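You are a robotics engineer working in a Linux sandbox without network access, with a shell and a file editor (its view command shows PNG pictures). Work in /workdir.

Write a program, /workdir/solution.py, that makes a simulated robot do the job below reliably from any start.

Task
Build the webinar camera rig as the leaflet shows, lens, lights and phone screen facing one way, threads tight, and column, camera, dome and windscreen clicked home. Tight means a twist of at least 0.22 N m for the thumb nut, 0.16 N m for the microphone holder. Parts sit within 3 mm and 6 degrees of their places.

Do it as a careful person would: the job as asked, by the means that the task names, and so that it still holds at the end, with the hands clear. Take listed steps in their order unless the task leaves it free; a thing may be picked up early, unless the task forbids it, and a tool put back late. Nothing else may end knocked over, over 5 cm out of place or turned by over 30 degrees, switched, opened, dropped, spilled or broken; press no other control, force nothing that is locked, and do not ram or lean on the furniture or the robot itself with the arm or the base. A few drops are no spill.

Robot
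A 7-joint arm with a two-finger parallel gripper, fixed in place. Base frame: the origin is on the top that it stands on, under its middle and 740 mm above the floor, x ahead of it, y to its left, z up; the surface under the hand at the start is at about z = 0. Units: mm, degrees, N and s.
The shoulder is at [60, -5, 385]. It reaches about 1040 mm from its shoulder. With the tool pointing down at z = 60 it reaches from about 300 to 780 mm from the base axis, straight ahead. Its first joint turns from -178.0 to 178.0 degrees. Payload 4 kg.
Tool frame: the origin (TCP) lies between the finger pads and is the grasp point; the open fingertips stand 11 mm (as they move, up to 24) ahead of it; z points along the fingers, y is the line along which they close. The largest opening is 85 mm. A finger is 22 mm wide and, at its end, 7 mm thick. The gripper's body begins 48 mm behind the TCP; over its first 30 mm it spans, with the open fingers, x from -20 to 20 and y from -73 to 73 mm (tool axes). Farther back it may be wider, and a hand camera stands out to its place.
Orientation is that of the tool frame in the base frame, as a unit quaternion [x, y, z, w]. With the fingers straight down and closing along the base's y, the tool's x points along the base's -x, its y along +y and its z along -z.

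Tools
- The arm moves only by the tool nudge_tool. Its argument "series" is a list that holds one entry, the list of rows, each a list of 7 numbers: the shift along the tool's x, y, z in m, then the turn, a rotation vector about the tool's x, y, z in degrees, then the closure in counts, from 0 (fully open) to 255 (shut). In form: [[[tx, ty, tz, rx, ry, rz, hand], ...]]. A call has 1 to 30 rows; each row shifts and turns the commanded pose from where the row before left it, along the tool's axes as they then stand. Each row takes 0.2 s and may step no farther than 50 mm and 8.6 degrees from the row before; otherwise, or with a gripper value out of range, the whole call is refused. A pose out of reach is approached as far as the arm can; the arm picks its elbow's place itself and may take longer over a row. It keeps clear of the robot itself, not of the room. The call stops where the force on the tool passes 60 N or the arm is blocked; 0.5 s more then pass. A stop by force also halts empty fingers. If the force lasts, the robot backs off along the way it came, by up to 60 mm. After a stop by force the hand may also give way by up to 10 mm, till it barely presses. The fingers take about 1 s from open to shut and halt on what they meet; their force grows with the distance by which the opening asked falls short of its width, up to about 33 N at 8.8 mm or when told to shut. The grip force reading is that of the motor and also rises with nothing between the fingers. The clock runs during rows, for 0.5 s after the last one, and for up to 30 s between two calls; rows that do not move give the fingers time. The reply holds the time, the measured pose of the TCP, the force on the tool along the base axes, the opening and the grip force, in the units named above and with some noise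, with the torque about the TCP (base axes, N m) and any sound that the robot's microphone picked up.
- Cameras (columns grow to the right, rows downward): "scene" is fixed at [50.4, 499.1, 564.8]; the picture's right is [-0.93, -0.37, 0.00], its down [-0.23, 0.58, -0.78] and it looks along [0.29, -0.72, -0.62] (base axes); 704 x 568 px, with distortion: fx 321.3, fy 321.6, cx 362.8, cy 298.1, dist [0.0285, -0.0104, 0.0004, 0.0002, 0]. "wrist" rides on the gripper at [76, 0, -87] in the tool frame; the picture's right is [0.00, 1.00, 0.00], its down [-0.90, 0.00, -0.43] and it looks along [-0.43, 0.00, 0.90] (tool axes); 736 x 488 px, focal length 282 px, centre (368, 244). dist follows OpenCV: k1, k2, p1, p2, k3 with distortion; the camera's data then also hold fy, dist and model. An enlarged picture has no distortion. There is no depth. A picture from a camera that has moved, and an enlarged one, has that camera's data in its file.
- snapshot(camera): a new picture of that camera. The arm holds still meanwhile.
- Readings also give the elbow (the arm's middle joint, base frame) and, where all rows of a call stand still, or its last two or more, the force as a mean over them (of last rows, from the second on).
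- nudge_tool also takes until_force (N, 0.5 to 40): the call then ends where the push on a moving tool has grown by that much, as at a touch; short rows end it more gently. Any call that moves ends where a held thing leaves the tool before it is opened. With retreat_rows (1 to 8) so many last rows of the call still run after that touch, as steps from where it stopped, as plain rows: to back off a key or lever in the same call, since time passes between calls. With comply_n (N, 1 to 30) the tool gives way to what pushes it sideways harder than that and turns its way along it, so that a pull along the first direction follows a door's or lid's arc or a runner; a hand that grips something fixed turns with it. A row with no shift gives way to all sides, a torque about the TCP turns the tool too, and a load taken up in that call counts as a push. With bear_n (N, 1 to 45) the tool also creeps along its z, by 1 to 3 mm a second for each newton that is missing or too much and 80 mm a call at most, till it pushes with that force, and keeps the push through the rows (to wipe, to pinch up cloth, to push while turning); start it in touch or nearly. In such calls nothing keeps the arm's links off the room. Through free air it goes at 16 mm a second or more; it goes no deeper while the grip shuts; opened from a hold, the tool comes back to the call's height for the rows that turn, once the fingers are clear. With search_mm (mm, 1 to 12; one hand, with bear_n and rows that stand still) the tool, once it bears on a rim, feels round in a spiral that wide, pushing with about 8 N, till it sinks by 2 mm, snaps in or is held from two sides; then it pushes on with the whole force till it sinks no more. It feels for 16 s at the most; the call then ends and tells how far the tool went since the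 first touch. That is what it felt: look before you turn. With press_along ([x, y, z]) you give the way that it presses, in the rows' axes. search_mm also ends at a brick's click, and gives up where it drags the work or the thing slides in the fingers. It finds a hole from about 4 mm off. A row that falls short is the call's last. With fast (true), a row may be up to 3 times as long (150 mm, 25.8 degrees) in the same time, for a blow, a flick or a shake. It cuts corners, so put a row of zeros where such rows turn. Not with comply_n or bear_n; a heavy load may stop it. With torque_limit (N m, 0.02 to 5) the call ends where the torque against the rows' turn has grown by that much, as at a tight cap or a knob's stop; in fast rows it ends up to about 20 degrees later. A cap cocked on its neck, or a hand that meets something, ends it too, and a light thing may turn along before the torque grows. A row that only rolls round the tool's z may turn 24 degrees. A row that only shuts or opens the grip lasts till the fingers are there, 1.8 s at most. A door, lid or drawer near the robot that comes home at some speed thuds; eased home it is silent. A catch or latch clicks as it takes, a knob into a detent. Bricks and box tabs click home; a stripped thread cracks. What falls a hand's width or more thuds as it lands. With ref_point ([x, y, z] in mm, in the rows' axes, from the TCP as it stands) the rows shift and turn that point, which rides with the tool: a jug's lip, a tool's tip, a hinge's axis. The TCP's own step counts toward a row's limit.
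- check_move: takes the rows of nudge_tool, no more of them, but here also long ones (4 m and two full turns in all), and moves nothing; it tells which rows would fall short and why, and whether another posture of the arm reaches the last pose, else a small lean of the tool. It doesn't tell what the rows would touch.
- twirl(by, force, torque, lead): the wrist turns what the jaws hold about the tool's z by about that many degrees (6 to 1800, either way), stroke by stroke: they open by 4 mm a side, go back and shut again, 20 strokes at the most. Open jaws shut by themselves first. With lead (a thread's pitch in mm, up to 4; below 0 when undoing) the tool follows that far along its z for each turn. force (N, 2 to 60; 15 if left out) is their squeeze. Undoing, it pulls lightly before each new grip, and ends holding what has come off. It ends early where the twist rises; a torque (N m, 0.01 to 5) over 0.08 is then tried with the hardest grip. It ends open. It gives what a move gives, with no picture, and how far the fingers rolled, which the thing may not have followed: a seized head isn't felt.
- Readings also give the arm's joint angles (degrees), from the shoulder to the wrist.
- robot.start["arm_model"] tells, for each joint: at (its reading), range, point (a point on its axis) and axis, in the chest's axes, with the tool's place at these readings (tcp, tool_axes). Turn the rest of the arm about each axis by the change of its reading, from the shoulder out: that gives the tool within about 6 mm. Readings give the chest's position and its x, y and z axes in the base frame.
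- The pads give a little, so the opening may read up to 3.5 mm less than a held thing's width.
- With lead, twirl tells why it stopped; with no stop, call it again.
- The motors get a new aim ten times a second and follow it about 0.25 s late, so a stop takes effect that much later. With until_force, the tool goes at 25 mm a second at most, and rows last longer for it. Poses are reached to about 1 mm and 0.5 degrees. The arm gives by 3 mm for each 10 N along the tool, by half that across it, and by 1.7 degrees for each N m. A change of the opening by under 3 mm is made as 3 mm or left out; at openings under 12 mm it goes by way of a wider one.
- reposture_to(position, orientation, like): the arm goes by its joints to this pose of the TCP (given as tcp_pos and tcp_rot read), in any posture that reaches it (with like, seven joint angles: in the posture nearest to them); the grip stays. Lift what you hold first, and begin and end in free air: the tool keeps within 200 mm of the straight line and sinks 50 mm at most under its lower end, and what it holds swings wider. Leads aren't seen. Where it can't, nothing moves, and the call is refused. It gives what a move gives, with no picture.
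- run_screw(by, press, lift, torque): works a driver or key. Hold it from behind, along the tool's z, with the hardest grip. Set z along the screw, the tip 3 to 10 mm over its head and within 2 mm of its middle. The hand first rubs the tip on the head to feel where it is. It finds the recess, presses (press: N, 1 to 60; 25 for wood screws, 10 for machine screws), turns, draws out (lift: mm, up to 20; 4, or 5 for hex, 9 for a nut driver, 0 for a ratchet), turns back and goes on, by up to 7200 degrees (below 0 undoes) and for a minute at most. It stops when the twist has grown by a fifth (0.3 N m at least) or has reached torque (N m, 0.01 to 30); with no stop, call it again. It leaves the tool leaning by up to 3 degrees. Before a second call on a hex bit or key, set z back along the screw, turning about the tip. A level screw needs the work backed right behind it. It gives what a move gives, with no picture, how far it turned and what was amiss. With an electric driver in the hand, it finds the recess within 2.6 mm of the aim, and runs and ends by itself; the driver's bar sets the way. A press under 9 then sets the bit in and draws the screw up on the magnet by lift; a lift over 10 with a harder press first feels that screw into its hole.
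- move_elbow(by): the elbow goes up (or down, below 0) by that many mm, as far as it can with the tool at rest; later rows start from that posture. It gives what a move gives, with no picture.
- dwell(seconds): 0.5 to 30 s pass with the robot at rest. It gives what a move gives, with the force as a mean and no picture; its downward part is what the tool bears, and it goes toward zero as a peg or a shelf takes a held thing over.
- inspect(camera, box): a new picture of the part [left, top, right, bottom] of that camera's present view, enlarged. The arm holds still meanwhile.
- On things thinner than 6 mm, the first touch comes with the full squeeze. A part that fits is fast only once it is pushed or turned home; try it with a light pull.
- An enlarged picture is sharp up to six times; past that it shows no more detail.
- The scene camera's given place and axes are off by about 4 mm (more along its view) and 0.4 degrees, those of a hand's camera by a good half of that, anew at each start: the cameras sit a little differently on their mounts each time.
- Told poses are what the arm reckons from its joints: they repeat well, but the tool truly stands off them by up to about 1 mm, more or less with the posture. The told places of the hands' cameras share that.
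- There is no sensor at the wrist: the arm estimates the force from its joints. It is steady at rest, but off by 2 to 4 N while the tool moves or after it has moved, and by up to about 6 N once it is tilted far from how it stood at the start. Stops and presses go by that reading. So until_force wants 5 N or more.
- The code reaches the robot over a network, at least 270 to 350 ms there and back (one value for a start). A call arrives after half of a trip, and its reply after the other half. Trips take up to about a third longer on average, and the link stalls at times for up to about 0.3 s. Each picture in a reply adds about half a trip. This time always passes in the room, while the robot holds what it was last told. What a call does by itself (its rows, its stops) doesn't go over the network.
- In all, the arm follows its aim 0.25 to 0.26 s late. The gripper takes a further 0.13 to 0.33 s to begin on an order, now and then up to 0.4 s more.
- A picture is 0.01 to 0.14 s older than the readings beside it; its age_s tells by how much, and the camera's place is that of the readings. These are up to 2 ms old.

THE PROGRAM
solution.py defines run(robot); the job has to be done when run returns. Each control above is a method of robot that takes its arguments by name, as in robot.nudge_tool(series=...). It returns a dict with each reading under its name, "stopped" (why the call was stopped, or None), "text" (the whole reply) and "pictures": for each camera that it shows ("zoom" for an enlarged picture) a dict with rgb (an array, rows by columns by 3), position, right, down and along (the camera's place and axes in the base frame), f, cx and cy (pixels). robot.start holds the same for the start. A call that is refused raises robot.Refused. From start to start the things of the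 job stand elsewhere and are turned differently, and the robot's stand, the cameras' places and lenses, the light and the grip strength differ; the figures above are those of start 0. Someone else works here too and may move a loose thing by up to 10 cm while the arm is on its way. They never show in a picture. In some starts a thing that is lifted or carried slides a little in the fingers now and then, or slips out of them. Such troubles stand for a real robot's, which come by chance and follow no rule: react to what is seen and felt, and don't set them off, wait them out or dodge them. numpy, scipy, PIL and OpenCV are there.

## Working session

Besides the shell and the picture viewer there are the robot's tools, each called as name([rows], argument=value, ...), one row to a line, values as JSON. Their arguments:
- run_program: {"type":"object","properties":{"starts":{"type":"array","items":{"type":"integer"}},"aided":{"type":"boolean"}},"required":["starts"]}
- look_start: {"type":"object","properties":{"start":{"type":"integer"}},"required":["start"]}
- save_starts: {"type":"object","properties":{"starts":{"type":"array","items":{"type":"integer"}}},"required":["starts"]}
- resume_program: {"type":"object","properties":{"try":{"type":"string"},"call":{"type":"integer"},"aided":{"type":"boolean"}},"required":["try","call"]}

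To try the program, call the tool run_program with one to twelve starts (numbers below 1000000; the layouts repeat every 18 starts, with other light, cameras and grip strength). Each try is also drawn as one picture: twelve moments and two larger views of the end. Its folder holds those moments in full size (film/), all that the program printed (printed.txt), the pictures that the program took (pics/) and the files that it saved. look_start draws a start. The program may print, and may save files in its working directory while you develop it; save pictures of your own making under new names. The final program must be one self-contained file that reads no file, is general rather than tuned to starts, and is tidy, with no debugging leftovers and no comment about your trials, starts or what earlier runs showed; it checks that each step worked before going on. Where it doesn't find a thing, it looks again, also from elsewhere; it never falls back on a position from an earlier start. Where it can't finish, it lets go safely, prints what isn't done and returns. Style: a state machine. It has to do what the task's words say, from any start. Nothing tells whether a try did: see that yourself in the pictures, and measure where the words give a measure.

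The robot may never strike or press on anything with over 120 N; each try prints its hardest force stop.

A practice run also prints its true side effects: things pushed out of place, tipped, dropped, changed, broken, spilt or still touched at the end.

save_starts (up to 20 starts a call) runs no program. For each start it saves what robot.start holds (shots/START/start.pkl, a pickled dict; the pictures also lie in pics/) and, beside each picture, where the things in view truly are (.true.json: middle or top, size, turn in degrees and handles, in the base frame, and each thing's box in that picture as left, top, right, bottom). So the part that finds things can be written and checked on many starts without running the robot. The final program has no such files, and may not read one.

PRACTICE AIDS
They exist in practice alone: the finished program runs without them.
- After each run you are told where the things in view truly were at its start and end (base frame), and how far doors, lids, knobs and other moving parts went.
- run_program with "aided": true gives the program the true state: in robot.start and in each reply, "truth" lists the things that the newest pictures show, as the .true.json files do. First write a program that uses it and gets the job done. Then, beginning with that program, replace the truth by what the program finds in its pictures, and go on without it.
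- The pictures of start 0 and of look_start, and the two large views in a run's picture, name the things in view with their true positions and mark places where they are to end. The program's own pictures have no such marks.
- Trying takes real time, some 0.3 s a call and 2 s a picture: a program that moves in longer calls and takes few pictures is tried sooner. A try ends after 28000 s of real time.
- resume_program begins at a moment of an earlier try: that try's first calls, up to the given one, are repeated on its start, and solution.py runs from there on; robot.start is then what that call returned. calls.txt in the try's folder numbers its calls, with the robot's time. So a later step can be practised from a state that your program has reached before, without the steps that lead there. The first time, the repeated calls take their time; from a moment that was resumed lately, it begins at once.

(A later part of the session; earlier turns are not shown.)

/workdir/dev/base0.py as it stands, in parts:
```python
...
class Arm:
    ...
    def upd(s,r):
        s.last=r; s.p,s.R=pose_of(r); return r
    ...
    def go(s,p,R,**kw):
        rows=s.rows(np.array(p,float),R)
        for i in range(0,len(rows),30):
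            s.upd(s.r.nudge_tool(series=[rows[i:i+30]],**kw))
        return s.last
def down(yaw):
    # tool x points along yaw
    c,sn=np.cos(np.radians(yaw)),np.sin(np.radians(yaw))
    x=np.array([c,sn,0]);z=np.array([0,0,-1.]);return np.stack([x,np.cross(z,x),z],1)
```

View /workdir/tmp/a.jpg

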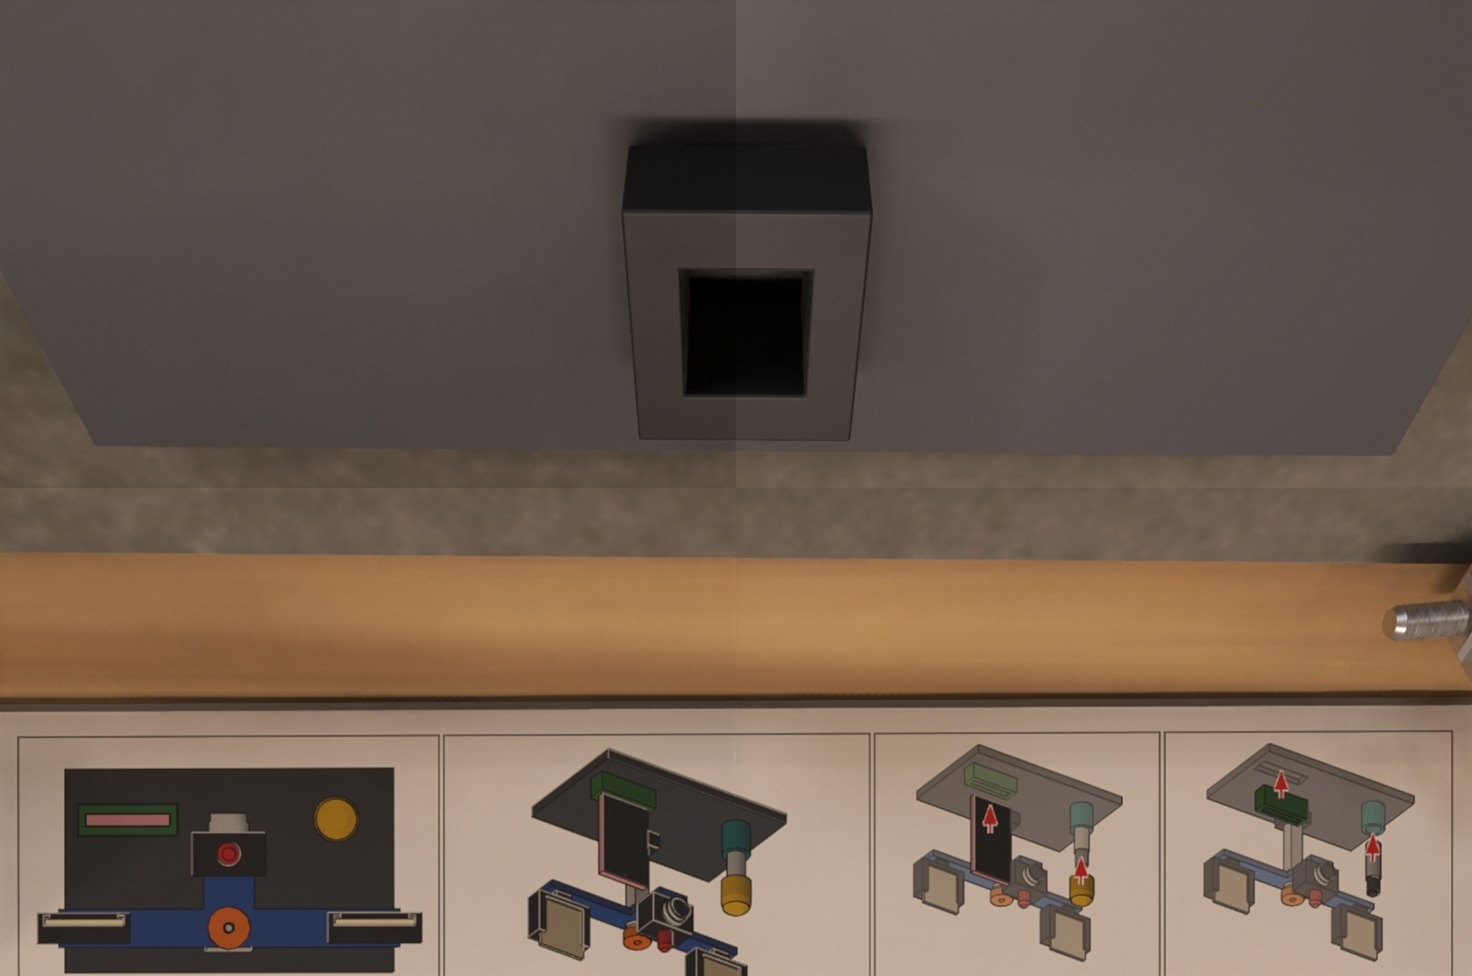

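```bash
cd /workdir; cat dev/base0.py > solution.py; cat >> solution.py <<'E'
def proj(pic,P):
    d=np.array(P,float)-pic['position']
    z=d@pic['along']; return np.array([pic['cx']+pic['f']*(d@pic['right'])/z,pic['cy']+pic['f']*(d@pic['down'])/z])
def run(robot):
    a=Arm(robot)
    r=a.go([390,330,330],down(90))
    R=Rot.from_rotvec([-62,0,0],degrees=True).as_matrix()@down(90)
    r=a.go([390,270,300],R); print(r['text'])
    r=robot.snapshot(camera='wrist')
    for y in (10,102,194):
      for x in (160,299,438):
        r=robot.inspect(camera='wrist',box=[x,y,x+139,y+92])
E
```

```text
(no output)
```

run_program(starts=[13])

```text
start 13: the program ran to its end; ended at 11 s after 12 calls; force stops 0; side effects: none; picture: runs/003_start13/film.png
truly, at the start (base frame, mm): crossbar middle [390.0, 507.0, 29.0], turned -180.0 degrees; thick washer middle [580.0, 510.0, 19.0], turned -180.0 degrees; video light middle [-31.0, 471.0, 19.0], turned -152.0 degrees; diffuser middle [180.0, 515.0, 41.0], turned -180.0 degrees; video light middle [136.0, 371.0, 20.0], turned -12.0 degrees; diffuser middle [70.0, 515.0, 41.0], turned -180.0 degrees; pencil microphone middle [594.0, 470.0, 52.0], turned -178.0 degrees; phone cradle middle [180.0, 310.0, 25.0], turned -180.0 degrees; pink phone middle [70.0, 310.0, 75.0], turned -180.0 degrees; square column middle [613.0, 235.0, 23.0], turned 3.0 degrees; thumb nut middle [811.0, 455.0, 10.0], turned -177.0 degrees; small camera middle [669.0, 522.0, 36.0], turned 6.0 degrees; signal dome middle [641.0, 289.0, 17.0], turned 122.0 degrees; microphone holder middle [727.0, 376.0, 28.0], turned -66.0 degrees; foam windscreen middle [598.0, 575.0, 25.0], turned -12.0 degrees; rig leaflet middle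 [388.0, 81.0, 133.0], turned -179.0 degrees
truly, at the end (base frame, mm): crossbar middle [390.0, 507.0, 29.0], turned -180.0 degrees; thick washer middle [580.0, 510.0, 19.0], turned -180.0 degrees; video light middle [-31.0, 471.0, 19.0], turned -152.0 degrees; diffuser middle [180.0, 515.0, 41.0], turned -180.0 degrees; video light middle [136.0, 371.0, 20.0], turned -12.0 degrees; diffuser middle [70.0, 515.0, 41.0], turned -180.0 degrees; pencil microphone middle [594.0, 470.0, 52.0], turned -178.0 degrees; phone cradle middle [180.0, 310.0, 25.0], turned -180.0 degrees; pink phone middle [70.0, 310.0, 75.0], turned -180.0 degrees; square column middle [613.0, 235.0, 23.0], turned 3.0 degrees; thumb nut middle [811.0, 455.0, 10.0], turned -177.0 degrees; small camera middle [669.0, 522.0, 36.0], turned 6.0 degrees; signal dome middle [641.0, 289.0, 17.0], turned 122.0 degrees; microphone holder middle [727.0, 376.0, 28.0], turned -66.0 degrees; foam windscreen middle [598.0, 575.0, 25.0], turned -12.0 degrees; rig leaflet middle [388.0, 81.0, 133.0], turned -179.0 degrees
time_s: 5.6
tcp_pos: [389.6, 270.2, 300.3]
tcp_rot: [0.606, 0.608, -0.362, 0.363]
ft_force: [-0.3, 0.3, -0.5]
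torque: [-0.02, 0.23, -0.19]
opening: 85.1
gripper_force: 0.1
joint angles: [66.0, 59.5, 17.1, 60.8, 21.6, 111.3, 38.4]
elbow: [213.1, 329.9, 597.0]
joints allow a turn about the tool's z of: [260.0, -150.0]
chest position: [0.0, 0.0, 384.7]
chest axes: [[1.0, 0.0, 0.0], [0.0, 1.0, 0.0], [0.0, 0.0, 1.0]]
```

```bash
cd /workdir/runs/003_start13/pics; python3 -c "
import cv2,numpy as np,glob
a=[cv2.imread(f) for f in sorted(glob.glob('*zoom.png'))]
im=np.vstack([np.hstack(a[3*i:3*i+3]) for i in range(3)])[::-1,::-1]
cv2.imwrite('/workdir/tmp/leaf.png',im); cv2.imwrite('/workdir/tmp/a.jpg',im,[1,92])"
```

```text
(no output)
```

View /workdir/tmp/a.jpg

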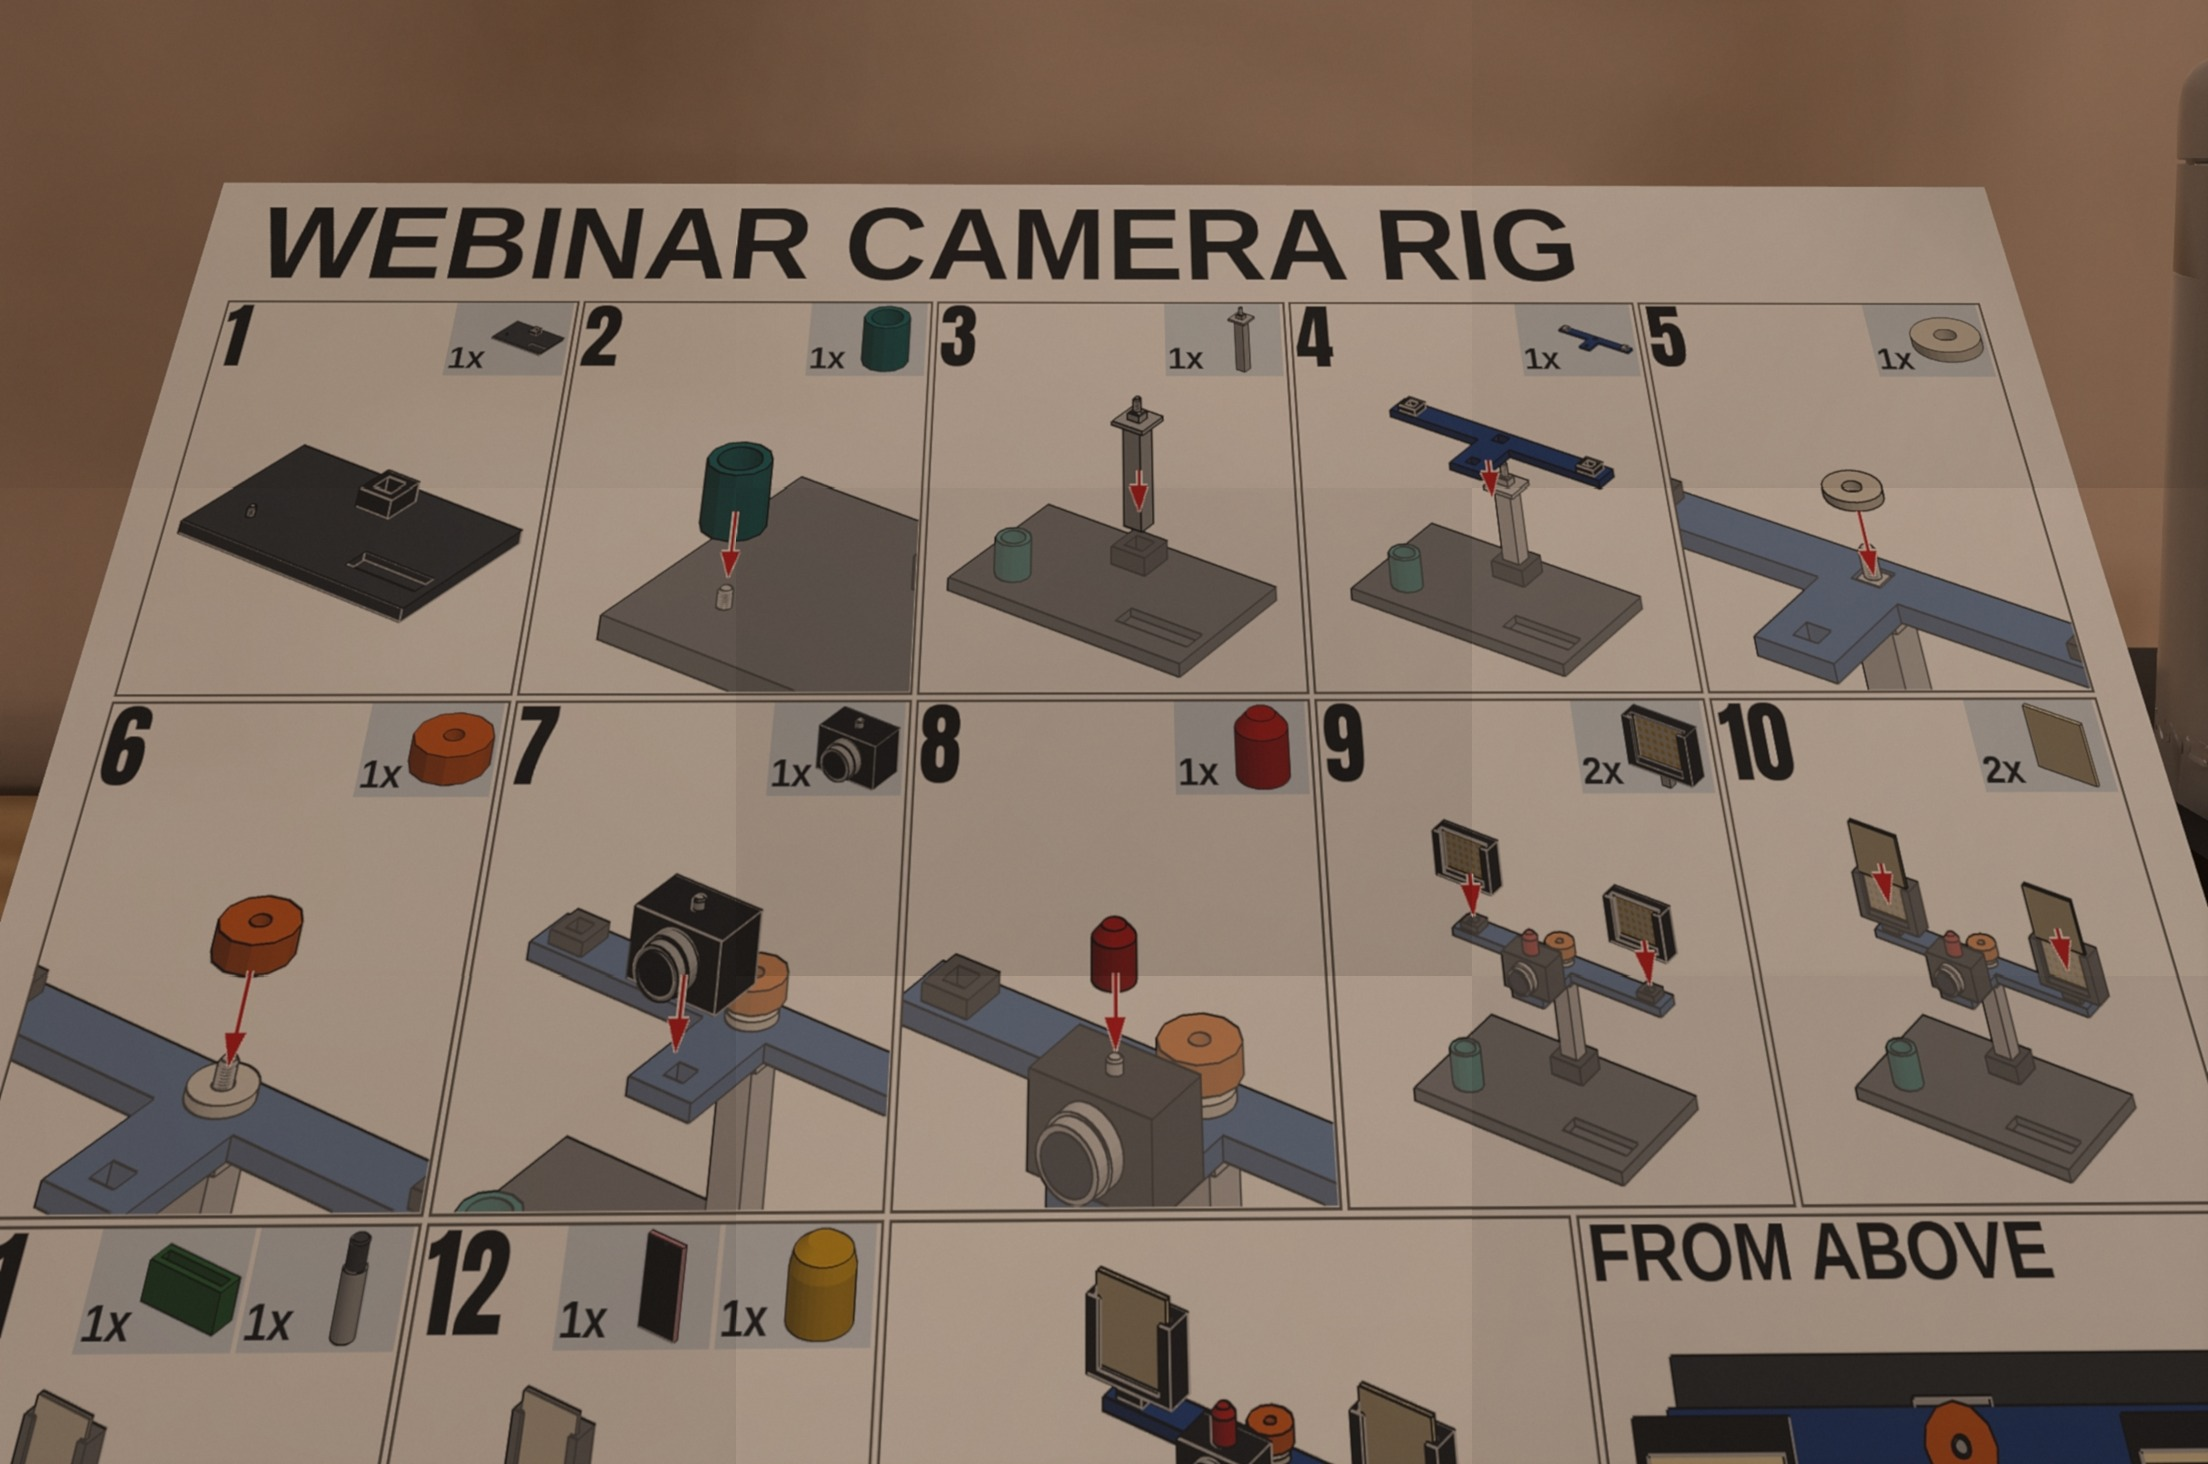

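```bash
cd /workdir; cat > dev/kin0.py <<'E'
def rz(a):
    a=np.asarray(a,float);c,s=np.cos(a),np.sin(a);o=np.zeros_like(a);l=o+1
    return np.stack([np.stack([c,-s,o],-1),np.stack([s,c,o],-1),np.stack([o,o,l],-1)],-2)
def ry(a):
    a=np.asarray(a,float);c,s=np.cos(a),np.sin(a);o=np.zeros_like(a);l=o+1
    return np.stack([np.stack([c,o,s],-1),np.stack([o,l,o],-1),np.stack([-s,o,c],-1)],-2)
SH=np.array([60,0,384.8]);L1,L2,L3=420.8,314.4,309.5
LIM=np.radians([[-175,175],[-126,126],[-175,175],[2,145],[-175,175],[-117,117],[-175,175]])
def wrap(a): return (a+np.pi)%(2*np.pi)-np.pi
def ik(p,R,sw=np.radians(np.arange(-60,61,15))):
    w=p-L3*R[:,2]-SH; d=np.linalg.norm(w)
    if d>L1+L2-4: return []
    u=w/d; a=(L1**2-L2**2+d*d)/(2*d); h=np.sqrt(max(L1**2-a*a,0))
    up=np.array([0,0,1.])-u[2]*u; up/=np.linalg.norm(up); side=np.cross(u,up)
    out=[]
    for s in sw:
        e=a*u+h*(np.cos(s)*up+np.sin(s)*side)
        q1=np.arctan2(e[1],e[0]);q2=np.arccos(e[2]/L1)
        R2=rz(q1)@ry(q2); f=R2.T@(w-e)/L2
        q3=-np.arctan2(f[1],f[0]);q4=np.arccos(np.clip(f[2],-1,1))
        M=(R2@rz(-q3)@ry(q4)).T@R@rz(np.pi)
        q5=-np.arctan2(M[1,2],M[0,2]);q6=np.arccos(np.clip(M[2,2],-1,1));q7=-np.arctan2(M[2,1],-M[2,0])
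        for q in ([q1,q2,q3,q4,q5,q6,q7],[q1,q2,q3,q4,wrap(q5+np.pi),-q6,wrap(q7+np.pi)]):
            q=np.array(q)
            if np.all(q>LIM[:,0]+.05) and np.all(q<LIM[:,1]-.05): out.append((abs(s),np.degrees(q)))
    return out
def proj(pic,P):
    d=np.array(P,float)-pic['position']
    z=d@pic['along']; return np.stack([pic['cx']+pic['f']*(d@pic['right'])/z,pic['cy']+pic['f']*(d@pic['down'])/z],-1)
CAMP=np.array([76,0,-87.]);CAMA=np.array([-0.431,0,0.9023])
def look_pose(P,az,el,D):
    # camera stands at azimuth az, el degrees off the vertical
    R=down(az)@Rot.from_rotvec([0,-(el-25.5),0],degrees=True).as_matrix()
    return np.array(P,float)-R@(CAMP+D*CAMA),R
def goto(a,p,R):
    c=ik(p,R)
    if not c: return False
    q0=np.array(a.last['joint angles'])
    q=min(c,key=lambda t:t[0]*100+np.abs(t[1]-q0).sum()*.1+(100 if t[1][5]<0 else 0))[1]
    t=time.time()
    try: r=a.upd(a.r.reposture_to(position=list(map(float,p)),orientation=Rot.from_matrix(R).as_quat().tolist(),like=q.tolist()))
    except a.r.Refused as e: print('refused',e); return False
    print('goto',q.round(),r['joint angles'],np.round(a.p-p,1),r['time_s'],round(time.time()-t,1),r['stopped'])
    return True
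def zoom(a,P,rad,D):
    pic=dict(position=a.p+a.R@CAMP,right=a.R[:,1],along=a.R@CAMA,down=np.cross(a.R@CAMA,a.R[:,1]),f=282.1,cx=368,cy=244)
    u,v=proj(pic,P); h=max(41,rad*282/D); w=h*736/488
    return a.r.inspect(camera='wrist',box=[int(u-w),int(v-h),int(u+w),int(v+h)])
E
cat dev/base0.py dev/kin0.py > solution.py; cat >> solution.py <<'E'
def run(robot):
    a=Arm(robot)
    T={}
    for t in robot.start['truth']: T.setdefault(t['name'],[]).append(t)
    cb=T['crossbar'][0]; y=cb['yaw']; Rb=rz(np.radians(y)); ob=np.array([*cb['centre'][:2],0])
    B=lambda *p: ob+Rb@np.array(p,float)
    tg=[('socket',B(0,195,35),35),('stud',B(-85,115,25),25),('recess',B(70,115,20),50),('cbmid',B(0,0,32),50),('cbR',B(120,30,35),30),('washer',B(-190,-3,19),25),('diff',B(210,-8,41),45)]
    for n,rad in (('video light',50),('square column',60),('small camera',42),('signal dome',20),('microphone holder',30),('thumb nut',25),('foam windscreen',30),('phone cradle',45),('pencil microphone',50)):
        for i,t in enumerate(T[n]): tg.append((n+str(i),np.array(t['centre']),rad))
    log=[]
    for n,P,rad in tg:
        az0=np.degrees(np.arctan2(-P[1],60-P[0]))
        for az,el in ((az0,8),(az0+70,42),(az0-70,42)):
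            D=290
            p,R=look_pose(P,az,el,D)
            if goto(a,p,R):
                r=zoom(a,P,rad,D); log.append((n,az,el,r['pictures']['zoom'],r['tcp_pos'],r['tcp_rot']))
    pickle.dump((robot.start['truth'],log),open('log.pkl','wb'))
E
```

```text
(no output)
```

```bash
cd /workdir; python3 - <<'E'
s=open('solution.py').read()
s=s.replace("""        for az,el in ((az0,8),(az0+70,42),(az0-70,42)):
            D=290
            p,R=look_pose(P,az,el,D)
            if goto(a,p,R):
""","""        k=0
        for az,el in ((az0,8),(az0+60,42),(az0-60,42),(az0+100,35),(az0-100,35),(az0+140,30),(az0,45)):
            D=290
            p,R=look_pose(P,az,el,D)
            pts=np.array([p,p+R@CAMP,p-200*R[:,2],p-300*R[:,2]]); pb=(pts-ob)@Rb
            if np.any((np.abs(pb[:,0])<320)&(pb[:,1]>280)&(pb[:,2]<360)) or np.any((np.hypot(pb[:,0]-320,pb[:,1]-197)<130)&(pb[:,2]<190)) or np.hypot(p[0]-60,p[1])<250: continue
            if k<3 and goto(a,p,R):
                k+=1
""")
open('solution.py','w').write(s)
E
```

```text
(no output)
```

run_program(starts=[12,6], aided=true)

```text
start 12: the program crashed; ended at 5 s after 2 calls; force stops 0; side effects: none; picture: runs/004_start12/film.png
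truly, at the start (base frame, mm): crossbar middle [507.0, 310.0, 29.0], turned 90.0 degrees; thick washer middle [510.0, 120.0, 19.0], turned 90.0 degrees; video light middle [388.0, 531.0, 31.0], turned -7.0 degrees; diffuser middle [515.0, 520.0, 41.0], turned 90.0 degrees; video light middle [373.0, 618.0, 20.0], turned 0.0 degrees; diffuser middle [515.0, 630.0, 41.0], turned 90.0 degrees; pencil microphone middle [532.0, -71.0, 52.0], turned -114.0 degrees; phone cradle middle [328.0, 526.0, 25.0], turned 90.0 degrees; pink phone middle [310.0, 630.0, 75.0], turned 90.0 degrees; square column middle [284.0, 63.0, 23.0], turned -19.0 degrees; thumb nut middle [461.0, -19.0, 17.0], turned -169.0 degrees; small camera middle [418.0, 100.0, 37.0], turned 90.0 degrees; signal dome middle [334.0, -122.0, 9.0], turned -83.0 degrees; microphone holder middle [441.0, 36.0, 28.0], turned -164.0 degrees; foam windscreen middle [476.0, -99.0, 29.0], turned -166.0 degrees
truly, at the end (base frame, mm): crossbar middle [507.0, 310.0, 29.0], turned 90.0 degrees; thick washer middle [510.0, 120.0, 19.0], turned 90.0 degrees; video light middle [388.0, 531.0, 31.0], turned -7.0 degrees; diffuser middle [515.0, 520.0, 41.0], turned 90.0 degrees; video light middle [373.0, 618.0, 20.0], turned 0.0 degrees; diffuser middle [515.0, 630.0, 41.0], turned 90.0 degrees; pencil microphone middle [532.0, -71.0, 52.0], turned -114.0 degrees; phone cradle middle [328.0, 526.0, 25.0], turned 90.0 degrees; pink phone middle [310.0, 630.0, 75.0], turned 90.0 degrees; square column middle [284.0, 63.0, 23.0], turned -19.0 degrees; thumb nut middle [461.0, -19.0, 17.0], turned -169.0 degrees; small camera middle [418.0, 100.0, 37.0], turned 90.0 degrees; microphone holder middle [441.0, 36.0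, 28.0], turned -164.0 degrees; foam windscreen middle [476.0, -99.0, 29.0], turned -166.0 degrees; rig base middle [350.0, 310.0, 26.0], turned 90.0 degrees; rig parts board middle [395.0, 310.0, 15.0], turned 90.0 degrees
goto [  65.   40.   23.   92.  -14.   68. -167.] [65.6, 39.4, 23.8, 93.1, -13.8, 68.5, -166.5] [-0.2 -0.7 -0.1] 4.2 3.9 None
Traceback (most recent call last):
  File "solution.py", line 100, in run
    r=zoom(a,P,rad,D); log.append((n,az,el,r['pictures']['zoom'],r['tcp_pos'],r['tcp_rot']))
                                                                 ~^^^^^^^^^^^
KeyError: 'tcp_pos'

start 6: the program crashed; ended at 3 s after 2 calls; force stops 0; side effects: none; picture: runs/004_start6/film.png
truly, at the start (base frame, mm): crossbar middle [390.0, 457.0, 29.0], turned 180.0 degrees; thick washer middle [580.0, 460.0, 19.0], turned 180.0 degrees; video light middle [219.0, 386.0, 29.0], turned -105.0 degrees; diffuser middle [180.0, 465.0, 41.0], turned 180.0 degrees; video light middle [107.0, 394.0, 27.0], turned 96.0 degrees; diffuser middle [70.0, 465.0, 41.0], turned 180.0 degrees; pencil microphone middle [523.0, 139.0, 25.0], turned 125.0 degrees; phone cradle middle [-32.0, 362.0, 23.0], turned 12.0 degrees; pink phone middle [70.0, 260.0, 75.0], turned 180.0 degrees; square column middle [666.0, 500.0, 21.0], turned 102.0 degrees; thumb nut middle [811.0, 439.0, 10.0], turned -55.0 degrees; small camera middle [658.0, 206.0, 36.0], turned 121.0 degrees; signal dome middle [578.0, 324.0, 17.0], turned -119.0 degrees; microphone holder middle [700.0, 333.0, 28.0], turned -32.0 degrees; foam windscreen middle [757.0, 254.0, 29.0], turned 38.0 degrees; rig leaflet middle [455.0, 8.0, 133.0], turned -174.0 degrees
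truly, at the end (base frame, mm): crossbar middle [390.0, 457.0, 29.0], turned 180.0 degrees; thick washer middle [580.0, 460.0, 19.0], turned 180.0 degrees; video light middle [219.0, 386.0, 29.0], turned -105.0 degrees; diffuser middle [180.0, 465.0, 41.0], turned 180.0 degrees; video light middle [107.0, 394.0, 27.0], turned 96.0 degrees; diffuser middle [70.0, 465.0, 41.0], turned 180.0 degrees; pencil microphone middle [523.0, 139.0, 25.0], turned 125.0 degrees; phone cradle middle [-32.0, 362.0, 23.0], turned 12.0 degrees; pink phone middle [70.0, 260.0, 75.0], turned 180.0 degrees; square column middle [666.0, 500.0, 21.0], turned 102.0 degrees; thumb nut middle [811.0, 439.0, 10.0], turned -55.0 degrees; small camera middle [658.0, 206.0, 36.0], turned 121.0 degrees; signal dome middle [578.0, 324.0, 17.0], turned -119.0 degrees; microphone holder middle [700.0, 333.0, 28.0], turned -32.0 degrees; foam windscreen middle [757.0, 254.0, 29.0], turned 38.0 degrees; rig base middle [390.0, 300.0, 26.0], turned 180.0 degrees
goto [ 25.  42. -22.  88.  14.  71. 168.] [24.8, 43.0, -23.0, 86.9, 14.4, 71.1, 167.0] [-0.2  0.4 -0. ] 2.3 2.4 None
Traceback (most recent call last):
  File "solution.py", line 100, in run
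    r=zoom(a,P,rad,D); log.append((n,az,el,r['pictures']['zoom'],r['tcp_pos'],r['tcp_rot']))
                                                                 ~^^^^^^^^^^^
KeyError: 'tcp_pos'
```

```bash
cd /workdir; ls -la --time-style=full-iso runs/*/solution.py runs/*/film.png
```

```text
-rw-r--r-- 1 agent agent 890484 1970-01-01 00:00:00.000000000 +0000 runs/002_start13/film.png
-rw-r--r-- 1 agent agent   2200 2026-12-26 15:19:27.793721803 +0000 runs/002_start13/solution.py
-rw-r--r-- 1 agent agent 879248 1970-01-01 00:00:00.000000000 +0000 runs/003_start13/film.png
-rw-r--r-- 1 agent agent   1776 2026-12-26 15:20:42.541658006 +0000 runs/003_start13/solution.py
-rw-r--r-- 1 agent agent 880253 1970-01-01 00:00:00.000000000 +0000 runs/004_start12/film.png
-rw-r--r-- 1 agent agent   5412 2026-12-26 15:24:22.486722849 +0000 runs/004_start12/solution.py
-rw-r--r-- 1 agent agent 881469 1970-01-01 00:00:00.000000000 +0000 runs/004_start6/film.png
-rw-r--r-- 1 agent agent   5412 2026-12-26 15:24:20.489417303 +0000 runs/004_start6/solution.py
```

```bash
cd /workdir; sed -i "s/r\['tcp_pos'\],r\['tcp_rot'\]))/a.p,a.R))/; s/    print('goto',\(.*\))$/    print('goto',\1,file=open('goto.txt','a'))/" solution.py; grep -n "goto'" solution.py
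```

```text
74:    print('goto',q.round(),r['joint angles'],np.round(a.p-p,1),r['time_s'],round(time.time()-t,1),r['stopped'],file=open('goto.txt','a'))
```

run_program(starts=[12,6], aided=true)

```text
start 12: the program ran to its end; ended at 385 s after 98 calls; force stops 0; side effects: none; picture: runs/005_start12/film.png
truly, at the start (base frame, mm): crossbar middle [507.0, 310.0, 29.0], turned 90.0 degrees; thick washer middle [510.0, 120.0, 19.0], turned 90.0 degrees; video light middle [388.0, 531.0, 31.0], turned -7.0 degrees; diffuser middle [515.0, 520.0, 41.0], turned 90.0 degrees; video light middle [373.0, 618.0, 20.0], turned 0.0 degrees; diffuser middle [515.0, 630.0, 41.0], turned 90.0 degrees; pencil microphone middle [532.0, -71.0, 52.0], turned -114.0 degrees; phone cradle middle [328.0, 526.0, 25.0], turned 90.0 degrees; pink phone middle [310.0, 630.0, 75.0], turned 90.0 degrees; square column middle [284.0, 63.0, 23.0], turned -19.0 degrees; thumb nut middle [461.0, -19.0, 17.0], turned -169.0 degrees; small camera middle [418.0, 100.0, 37.0], turned 90.0 degrees; signal dome middle [334.0, -122.0, 9.0], turned -83.0 degrees; microphone holder middle [441.0, 36.0, 28.0], turned -164.0 degrees; foam windscreen middle [476.0, -99.0, 29.0], turned -166.0 degrees
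truly, at the end (base frame, mm): crossbar middle [507.0, 310.0, 29.0], turned 90.0 degrees; thick washer middle [510.0, 120.0, 19.0], turned 90.0 degrees; video light middle [388.0, 531.0, 31.0], turned -7.0 degrees; diffuser middle [515.0, 520.0, 41.0], turned 90.0 degrees; video light middle [373.0, 618.0, 20.0], turned 0.0 degrees; diffuser middle [515.0, 630.0, 41.0], turned 90.0 degrees; pencil microphone middle [532.0, -71.0, 52.0], turned -114.0 degrees; phone cradle middle [328.0, 526.0, 25.0], turned 90.0 degrees; pink phone middle [310.0, 630.0, 75.0], turned 90.0 degrees; square column middle [284.0, 63.0, 23.0], turned -19.0 degrees; thumb nut middle [461.0, -19.0, 17.0], turned -169.0 degrees; small camera middle [418.0, 100.0, 37.0], turned 90.0 degrees; signal dome middle [334.0, -122.0, 9.0], turned -83.0 degrees; microphone holder middle [441.0, 36.0, 28.0], turned -164.0 degrees; foam windscreen middle [476.0, -99.0, 29.0], turned -166.0 degrees; rig parts board middle [395.0, 310.0, 15.0], turned 90.0 degrees

start 6: the program ran to its end; ended at 353 s after 96 calls; force stops 0; side effects: none; picture: runs/005_start6/film.png
truly, at the start (base frame, mm): crossbar middle [390.0, 457.0, 29.0], turned 180.0 degrees; thick washer middle [580.0, 460.0, 19.0], turned 180.0 degrees; video light middle [219.0, 386.0, 29.0], turned -105.0 degrees; diffuser middle [180.0, 465.0, 41.0], turned 180.0 degrees; video light middle [107.0, 394.0, 27.0], turned 96.0 degrees; diffuser middle [70.0, 465.0, 41.0], turned 180.0 degrees; pencil microphone middle [523.0, 139.0, 25.0], turned 125.0 degrees; phone cradle middle [-32.0, 362.0, 23.0], turned 12.0 degrees; pink phone middle [70.0, 260.0, 75.0], turned 180.0 degrees; square column middle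 [666.0, 500.0, 21.0], turned 102.0 degrees; thumb nut middle [811.0, 439.0, 10.0], turned -55.0 degrees; small camera middle [658.0, 206.0, 36.0], turned 121.0 degrees; signal dome middle [578.0, 324.0, 17.0], turned -119.0 degrees; microphone holder middle [700.0, 333.0, 28.0], turned -32.0 degrees; foam windscreen middle [757.0, 254.0, 29.0], turned 38.0 degrees; rig leaflet middle [455.0, 8.0, 133.0], turned -174.0 degrees
truly, at the end (base frame, mm): crossbar middle [390.0, 457.0, 29.0], turned 180.0 degrees; thick washer middle [580.0, 460.0, 19.0], turned 180.0 degrees; video light middle [219.0, 386.0, 29.0], turned -105.0 degrees; diffuser middle [180.0, 465.0, 41.0], turned 180.0 degrees; video light middle [107.0, 394.0, 27.0], turned 96.0 degrees; diffuser middle [70.0, 465.0, 41.0], turned 180.0 degrees; pencil microphone middle [523.0, 139.0, 25.0], turned 125.0 degrees; phone cradle middle [-32.0, 362.0, 23.0], turned 12.0 degrees; pink phone middle [70.0, 260.0, 75.0], turned 180.0 degrees; square column middle [666.0, 500.0, 21.0], turned 102.0 degrees; thumb nut middle [811.0, 439.0, 10.0], turned -55.0 degrees; small camera middle [658.0, 206.0, 36.0], turned 121.0 degrees; signal dome middle [578.0, 324.0, 17.0], turned -119.0 degrees; microphone holder middle [700.0, 333.0, 28.0], turned -32.0 degrees; foam windscreen middle [757.0, 254.0, 29.0], turned 38.0 degrees; rig base middle [390.0, 300.0, 26.0], turned 180.0 degrees
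refused it found no way there; nothing moved
refused it found no way there; nothing moved
```

```bash
cd /workdir; head -20 runs/005_start12/goto.txt
```

```text
goto [  65.   40.   23.   92.  -14.   68. -167.] [65.7, 39.3, 23.8, 93.3, -13.7, 68.2, -166.6] [-0.4 -0.6 -0.4] 4.2 4.5 None
goto [ 23.  27.   0. 123. -32.  33. -65.] [22.4, 27.1, -1.0, 123.7, -31.5, 32.2, -65.1] [-0.4  0.  -0.4] 11.0 6.0 None
goto [ 34.  33.   0. 105. -12.  47. -55.] [34.2, 33.2, 0.2, 104.7, -11.6, 47.3, -54.9] [-0.1 -0.2 -0.4] 13.6 2.0 None
goto [  48.   41.   23.   93.  -14.   67. -167.] [48.9, 40.5, 24.1, 93.3, -14.7, 67.5, -165.4] [-0.2  0.3 -0. ] 20.9 6.3 None
goto [  7.  29.   0. 124. -33.  31. -63.] [6.6, 28.7, 0.2, 123.8, -33.6, 31.2, -62.7] [ 0.3 -0.3  0. ] 27.6 6.0 None
goto [ 18.  34.   0. 105. -12.  46. -55.] [17.5, 34.3, 0.4, 105.1, -12.5, 45.6, -53.7] [ 0.1  0.1 -0.3] 30.4 2.3 None
goto [  58.   52.   19.   68.  -13.   80. -170.] [58.4, 52.0, 20.4, 68.3, -14.5, 79.9, -169.1] [ 0.2 -0.6 -0.6] 37.8 5.9 None
goto [ 28.  37.  -0. 106. -27.  38. -77.] [28.0, 36.8, 0.4, 106.0, -27.2, 37.7, -77.0] [-0.  -0.   0.3] 44.1 5.2 None
goto [ 35.  45.  -0.  84. -11.  56. -60.] [35.5, 44.5, 0.3, 83.9, -10.8, 55.8, -60.0] [-0.4 -0.1 -0.2] 46.8 1.9 None
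goto [  48.   60.   35.   55.  -26.   90. -165.] [47.5, 58.4, 33.1, 55.3, -24.5, 90.3, -165.2] [ 0.  -0.2 -0.2] 53.7 5.2 None
goto [ 15.  39.   0.  98. -24.  43. -83.] [15.9, 39.0, 1.3, 97.9, -25.6, 43.1, -81.2] [ 0.5 -0.   0.3] 59.4 4.4 None
goto [54. 39.  0. 98. 24. 43. 83.] [52.5, 39.1, -2.3, 97.9, 26.4, 43.0, 81.1] [ 0.  -0.  -0.8] 69.3 7.8 None
goto [ 39.  68. -32.  31.  27. 102. 171.] [39.5, 69.1, -29.5, 29.9, 25.0, 101.9, 172.1] [ 0.4  0.  -0.4] 75.4 4.5 None
goto [ 28.  44.   0.  86. -22.  48. -88.] [29.1, 43.8, 1.4, 86.5, -23.0, 48.5, -86.8] [ 0.5 -0.2  0.3] 90.0 12.4 None
goto [63. 44.  0. 86. 22. 48. 88.] [62.0, 43.9, -2.1, 86.3, 23.6, 48.8, 86.8] [-0.5 -0.2  0. ] 100.3 9.2 None
goto [  4.  48. -20.  78.  14.  74. 169.] [3.0, 48.9, -22.0, 77.5, 15.3, 74.4, 167.7] [-0.1 -0.7 -0.5] 106.0 4.8 None
goto [ -8.  34.  -0. 113. -30.  35. -72.] [-7.1, 34.0, 1.8, 113.2, -31.4, 35.1, -70.0] [-0.1  0.5  0. ] 119.6 11.6 None
goto [ 38.  34.   0. 113.  30.  35.  72.] [36.4, 34.2, -2.0, 112.8, 31.2, 35.1, 70.9] [ 0.4  0.2 -0.3] 128.4 7.0 None
goto [ 34.  54.  -0.  63. -18.  60. -96.] [34.3, 53.6, 1.1, 63.6, -19.4, 59.9, -95.8] [-0.5 -0.4 -0.6] 138.4 7.5 None
goto [64. 54. -0. 63. 18. 60. 96.] [63.0, 53.8, -1.5, 63.0, 20.0, 60.3, 95.6] [0.5 0.1 0.4] 149.6 7.9 None
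```

```bash
cd /workdir; cat > tmp/mos.py <<'E'
import pickle,cv2,numpy as np,sys
def mosaic(ims,cols,out,scale=1.0,gamma=1.0):
    ims=[cv2.resize(i,None,fx=scale,fy=scale,interpolation=cv2.INTER_AREA) if scale!=1 else i for i in ims]
    h=max(i.shape[0] for i in ims);w=max(i.shape[1] for i in ims)
    rows=(len(ims)+cols-1)//cols
    M=np.zeros((rows*h,cols*w,3),np.uint8)
    for k,i in enumerate(ims): M[k//cols*h:k//cols*h+i.shape[0],k%cols*w:k%cols*w+i.shape[1]]=i
    if gamma!=1: M=(255*(M/255.)**gamma).astype(np.uint8)
    cv2.imwrite(out,M[:,:,::-1],[1,90])
if __name__=='__main__':
    tr,log=pickle.load(open(sys.argv[1]+'/log.pkl','rb'))
    ims=[]
    for k,l in enumerate(log):
        if any(n in l[0] for n in sys.argv[2].split(',')):
            im=l[3]['rgb'][:,88:648].copy(); cv2.putText(im,f'{k} {l[0]}',(5,25),0,.8,(255,255,0),2); ims.append(im)
    mosaic(ims,int(sys.argv[3]),'tmp/a.jpg',float(sys.argv[4]),.8)
E
python3 tmp/mos.py runs/005_start12 socket,stud,recess,cbmid,cbR,washer,diff 6 .62; cp tmp/a.jpg tmp/b.jpg; python3 tmp/mos.py runs/005_start12 light,column,camera,dome,holder,nut,foam,cradle,pencil 6 .62
```

```text
(no output)
```

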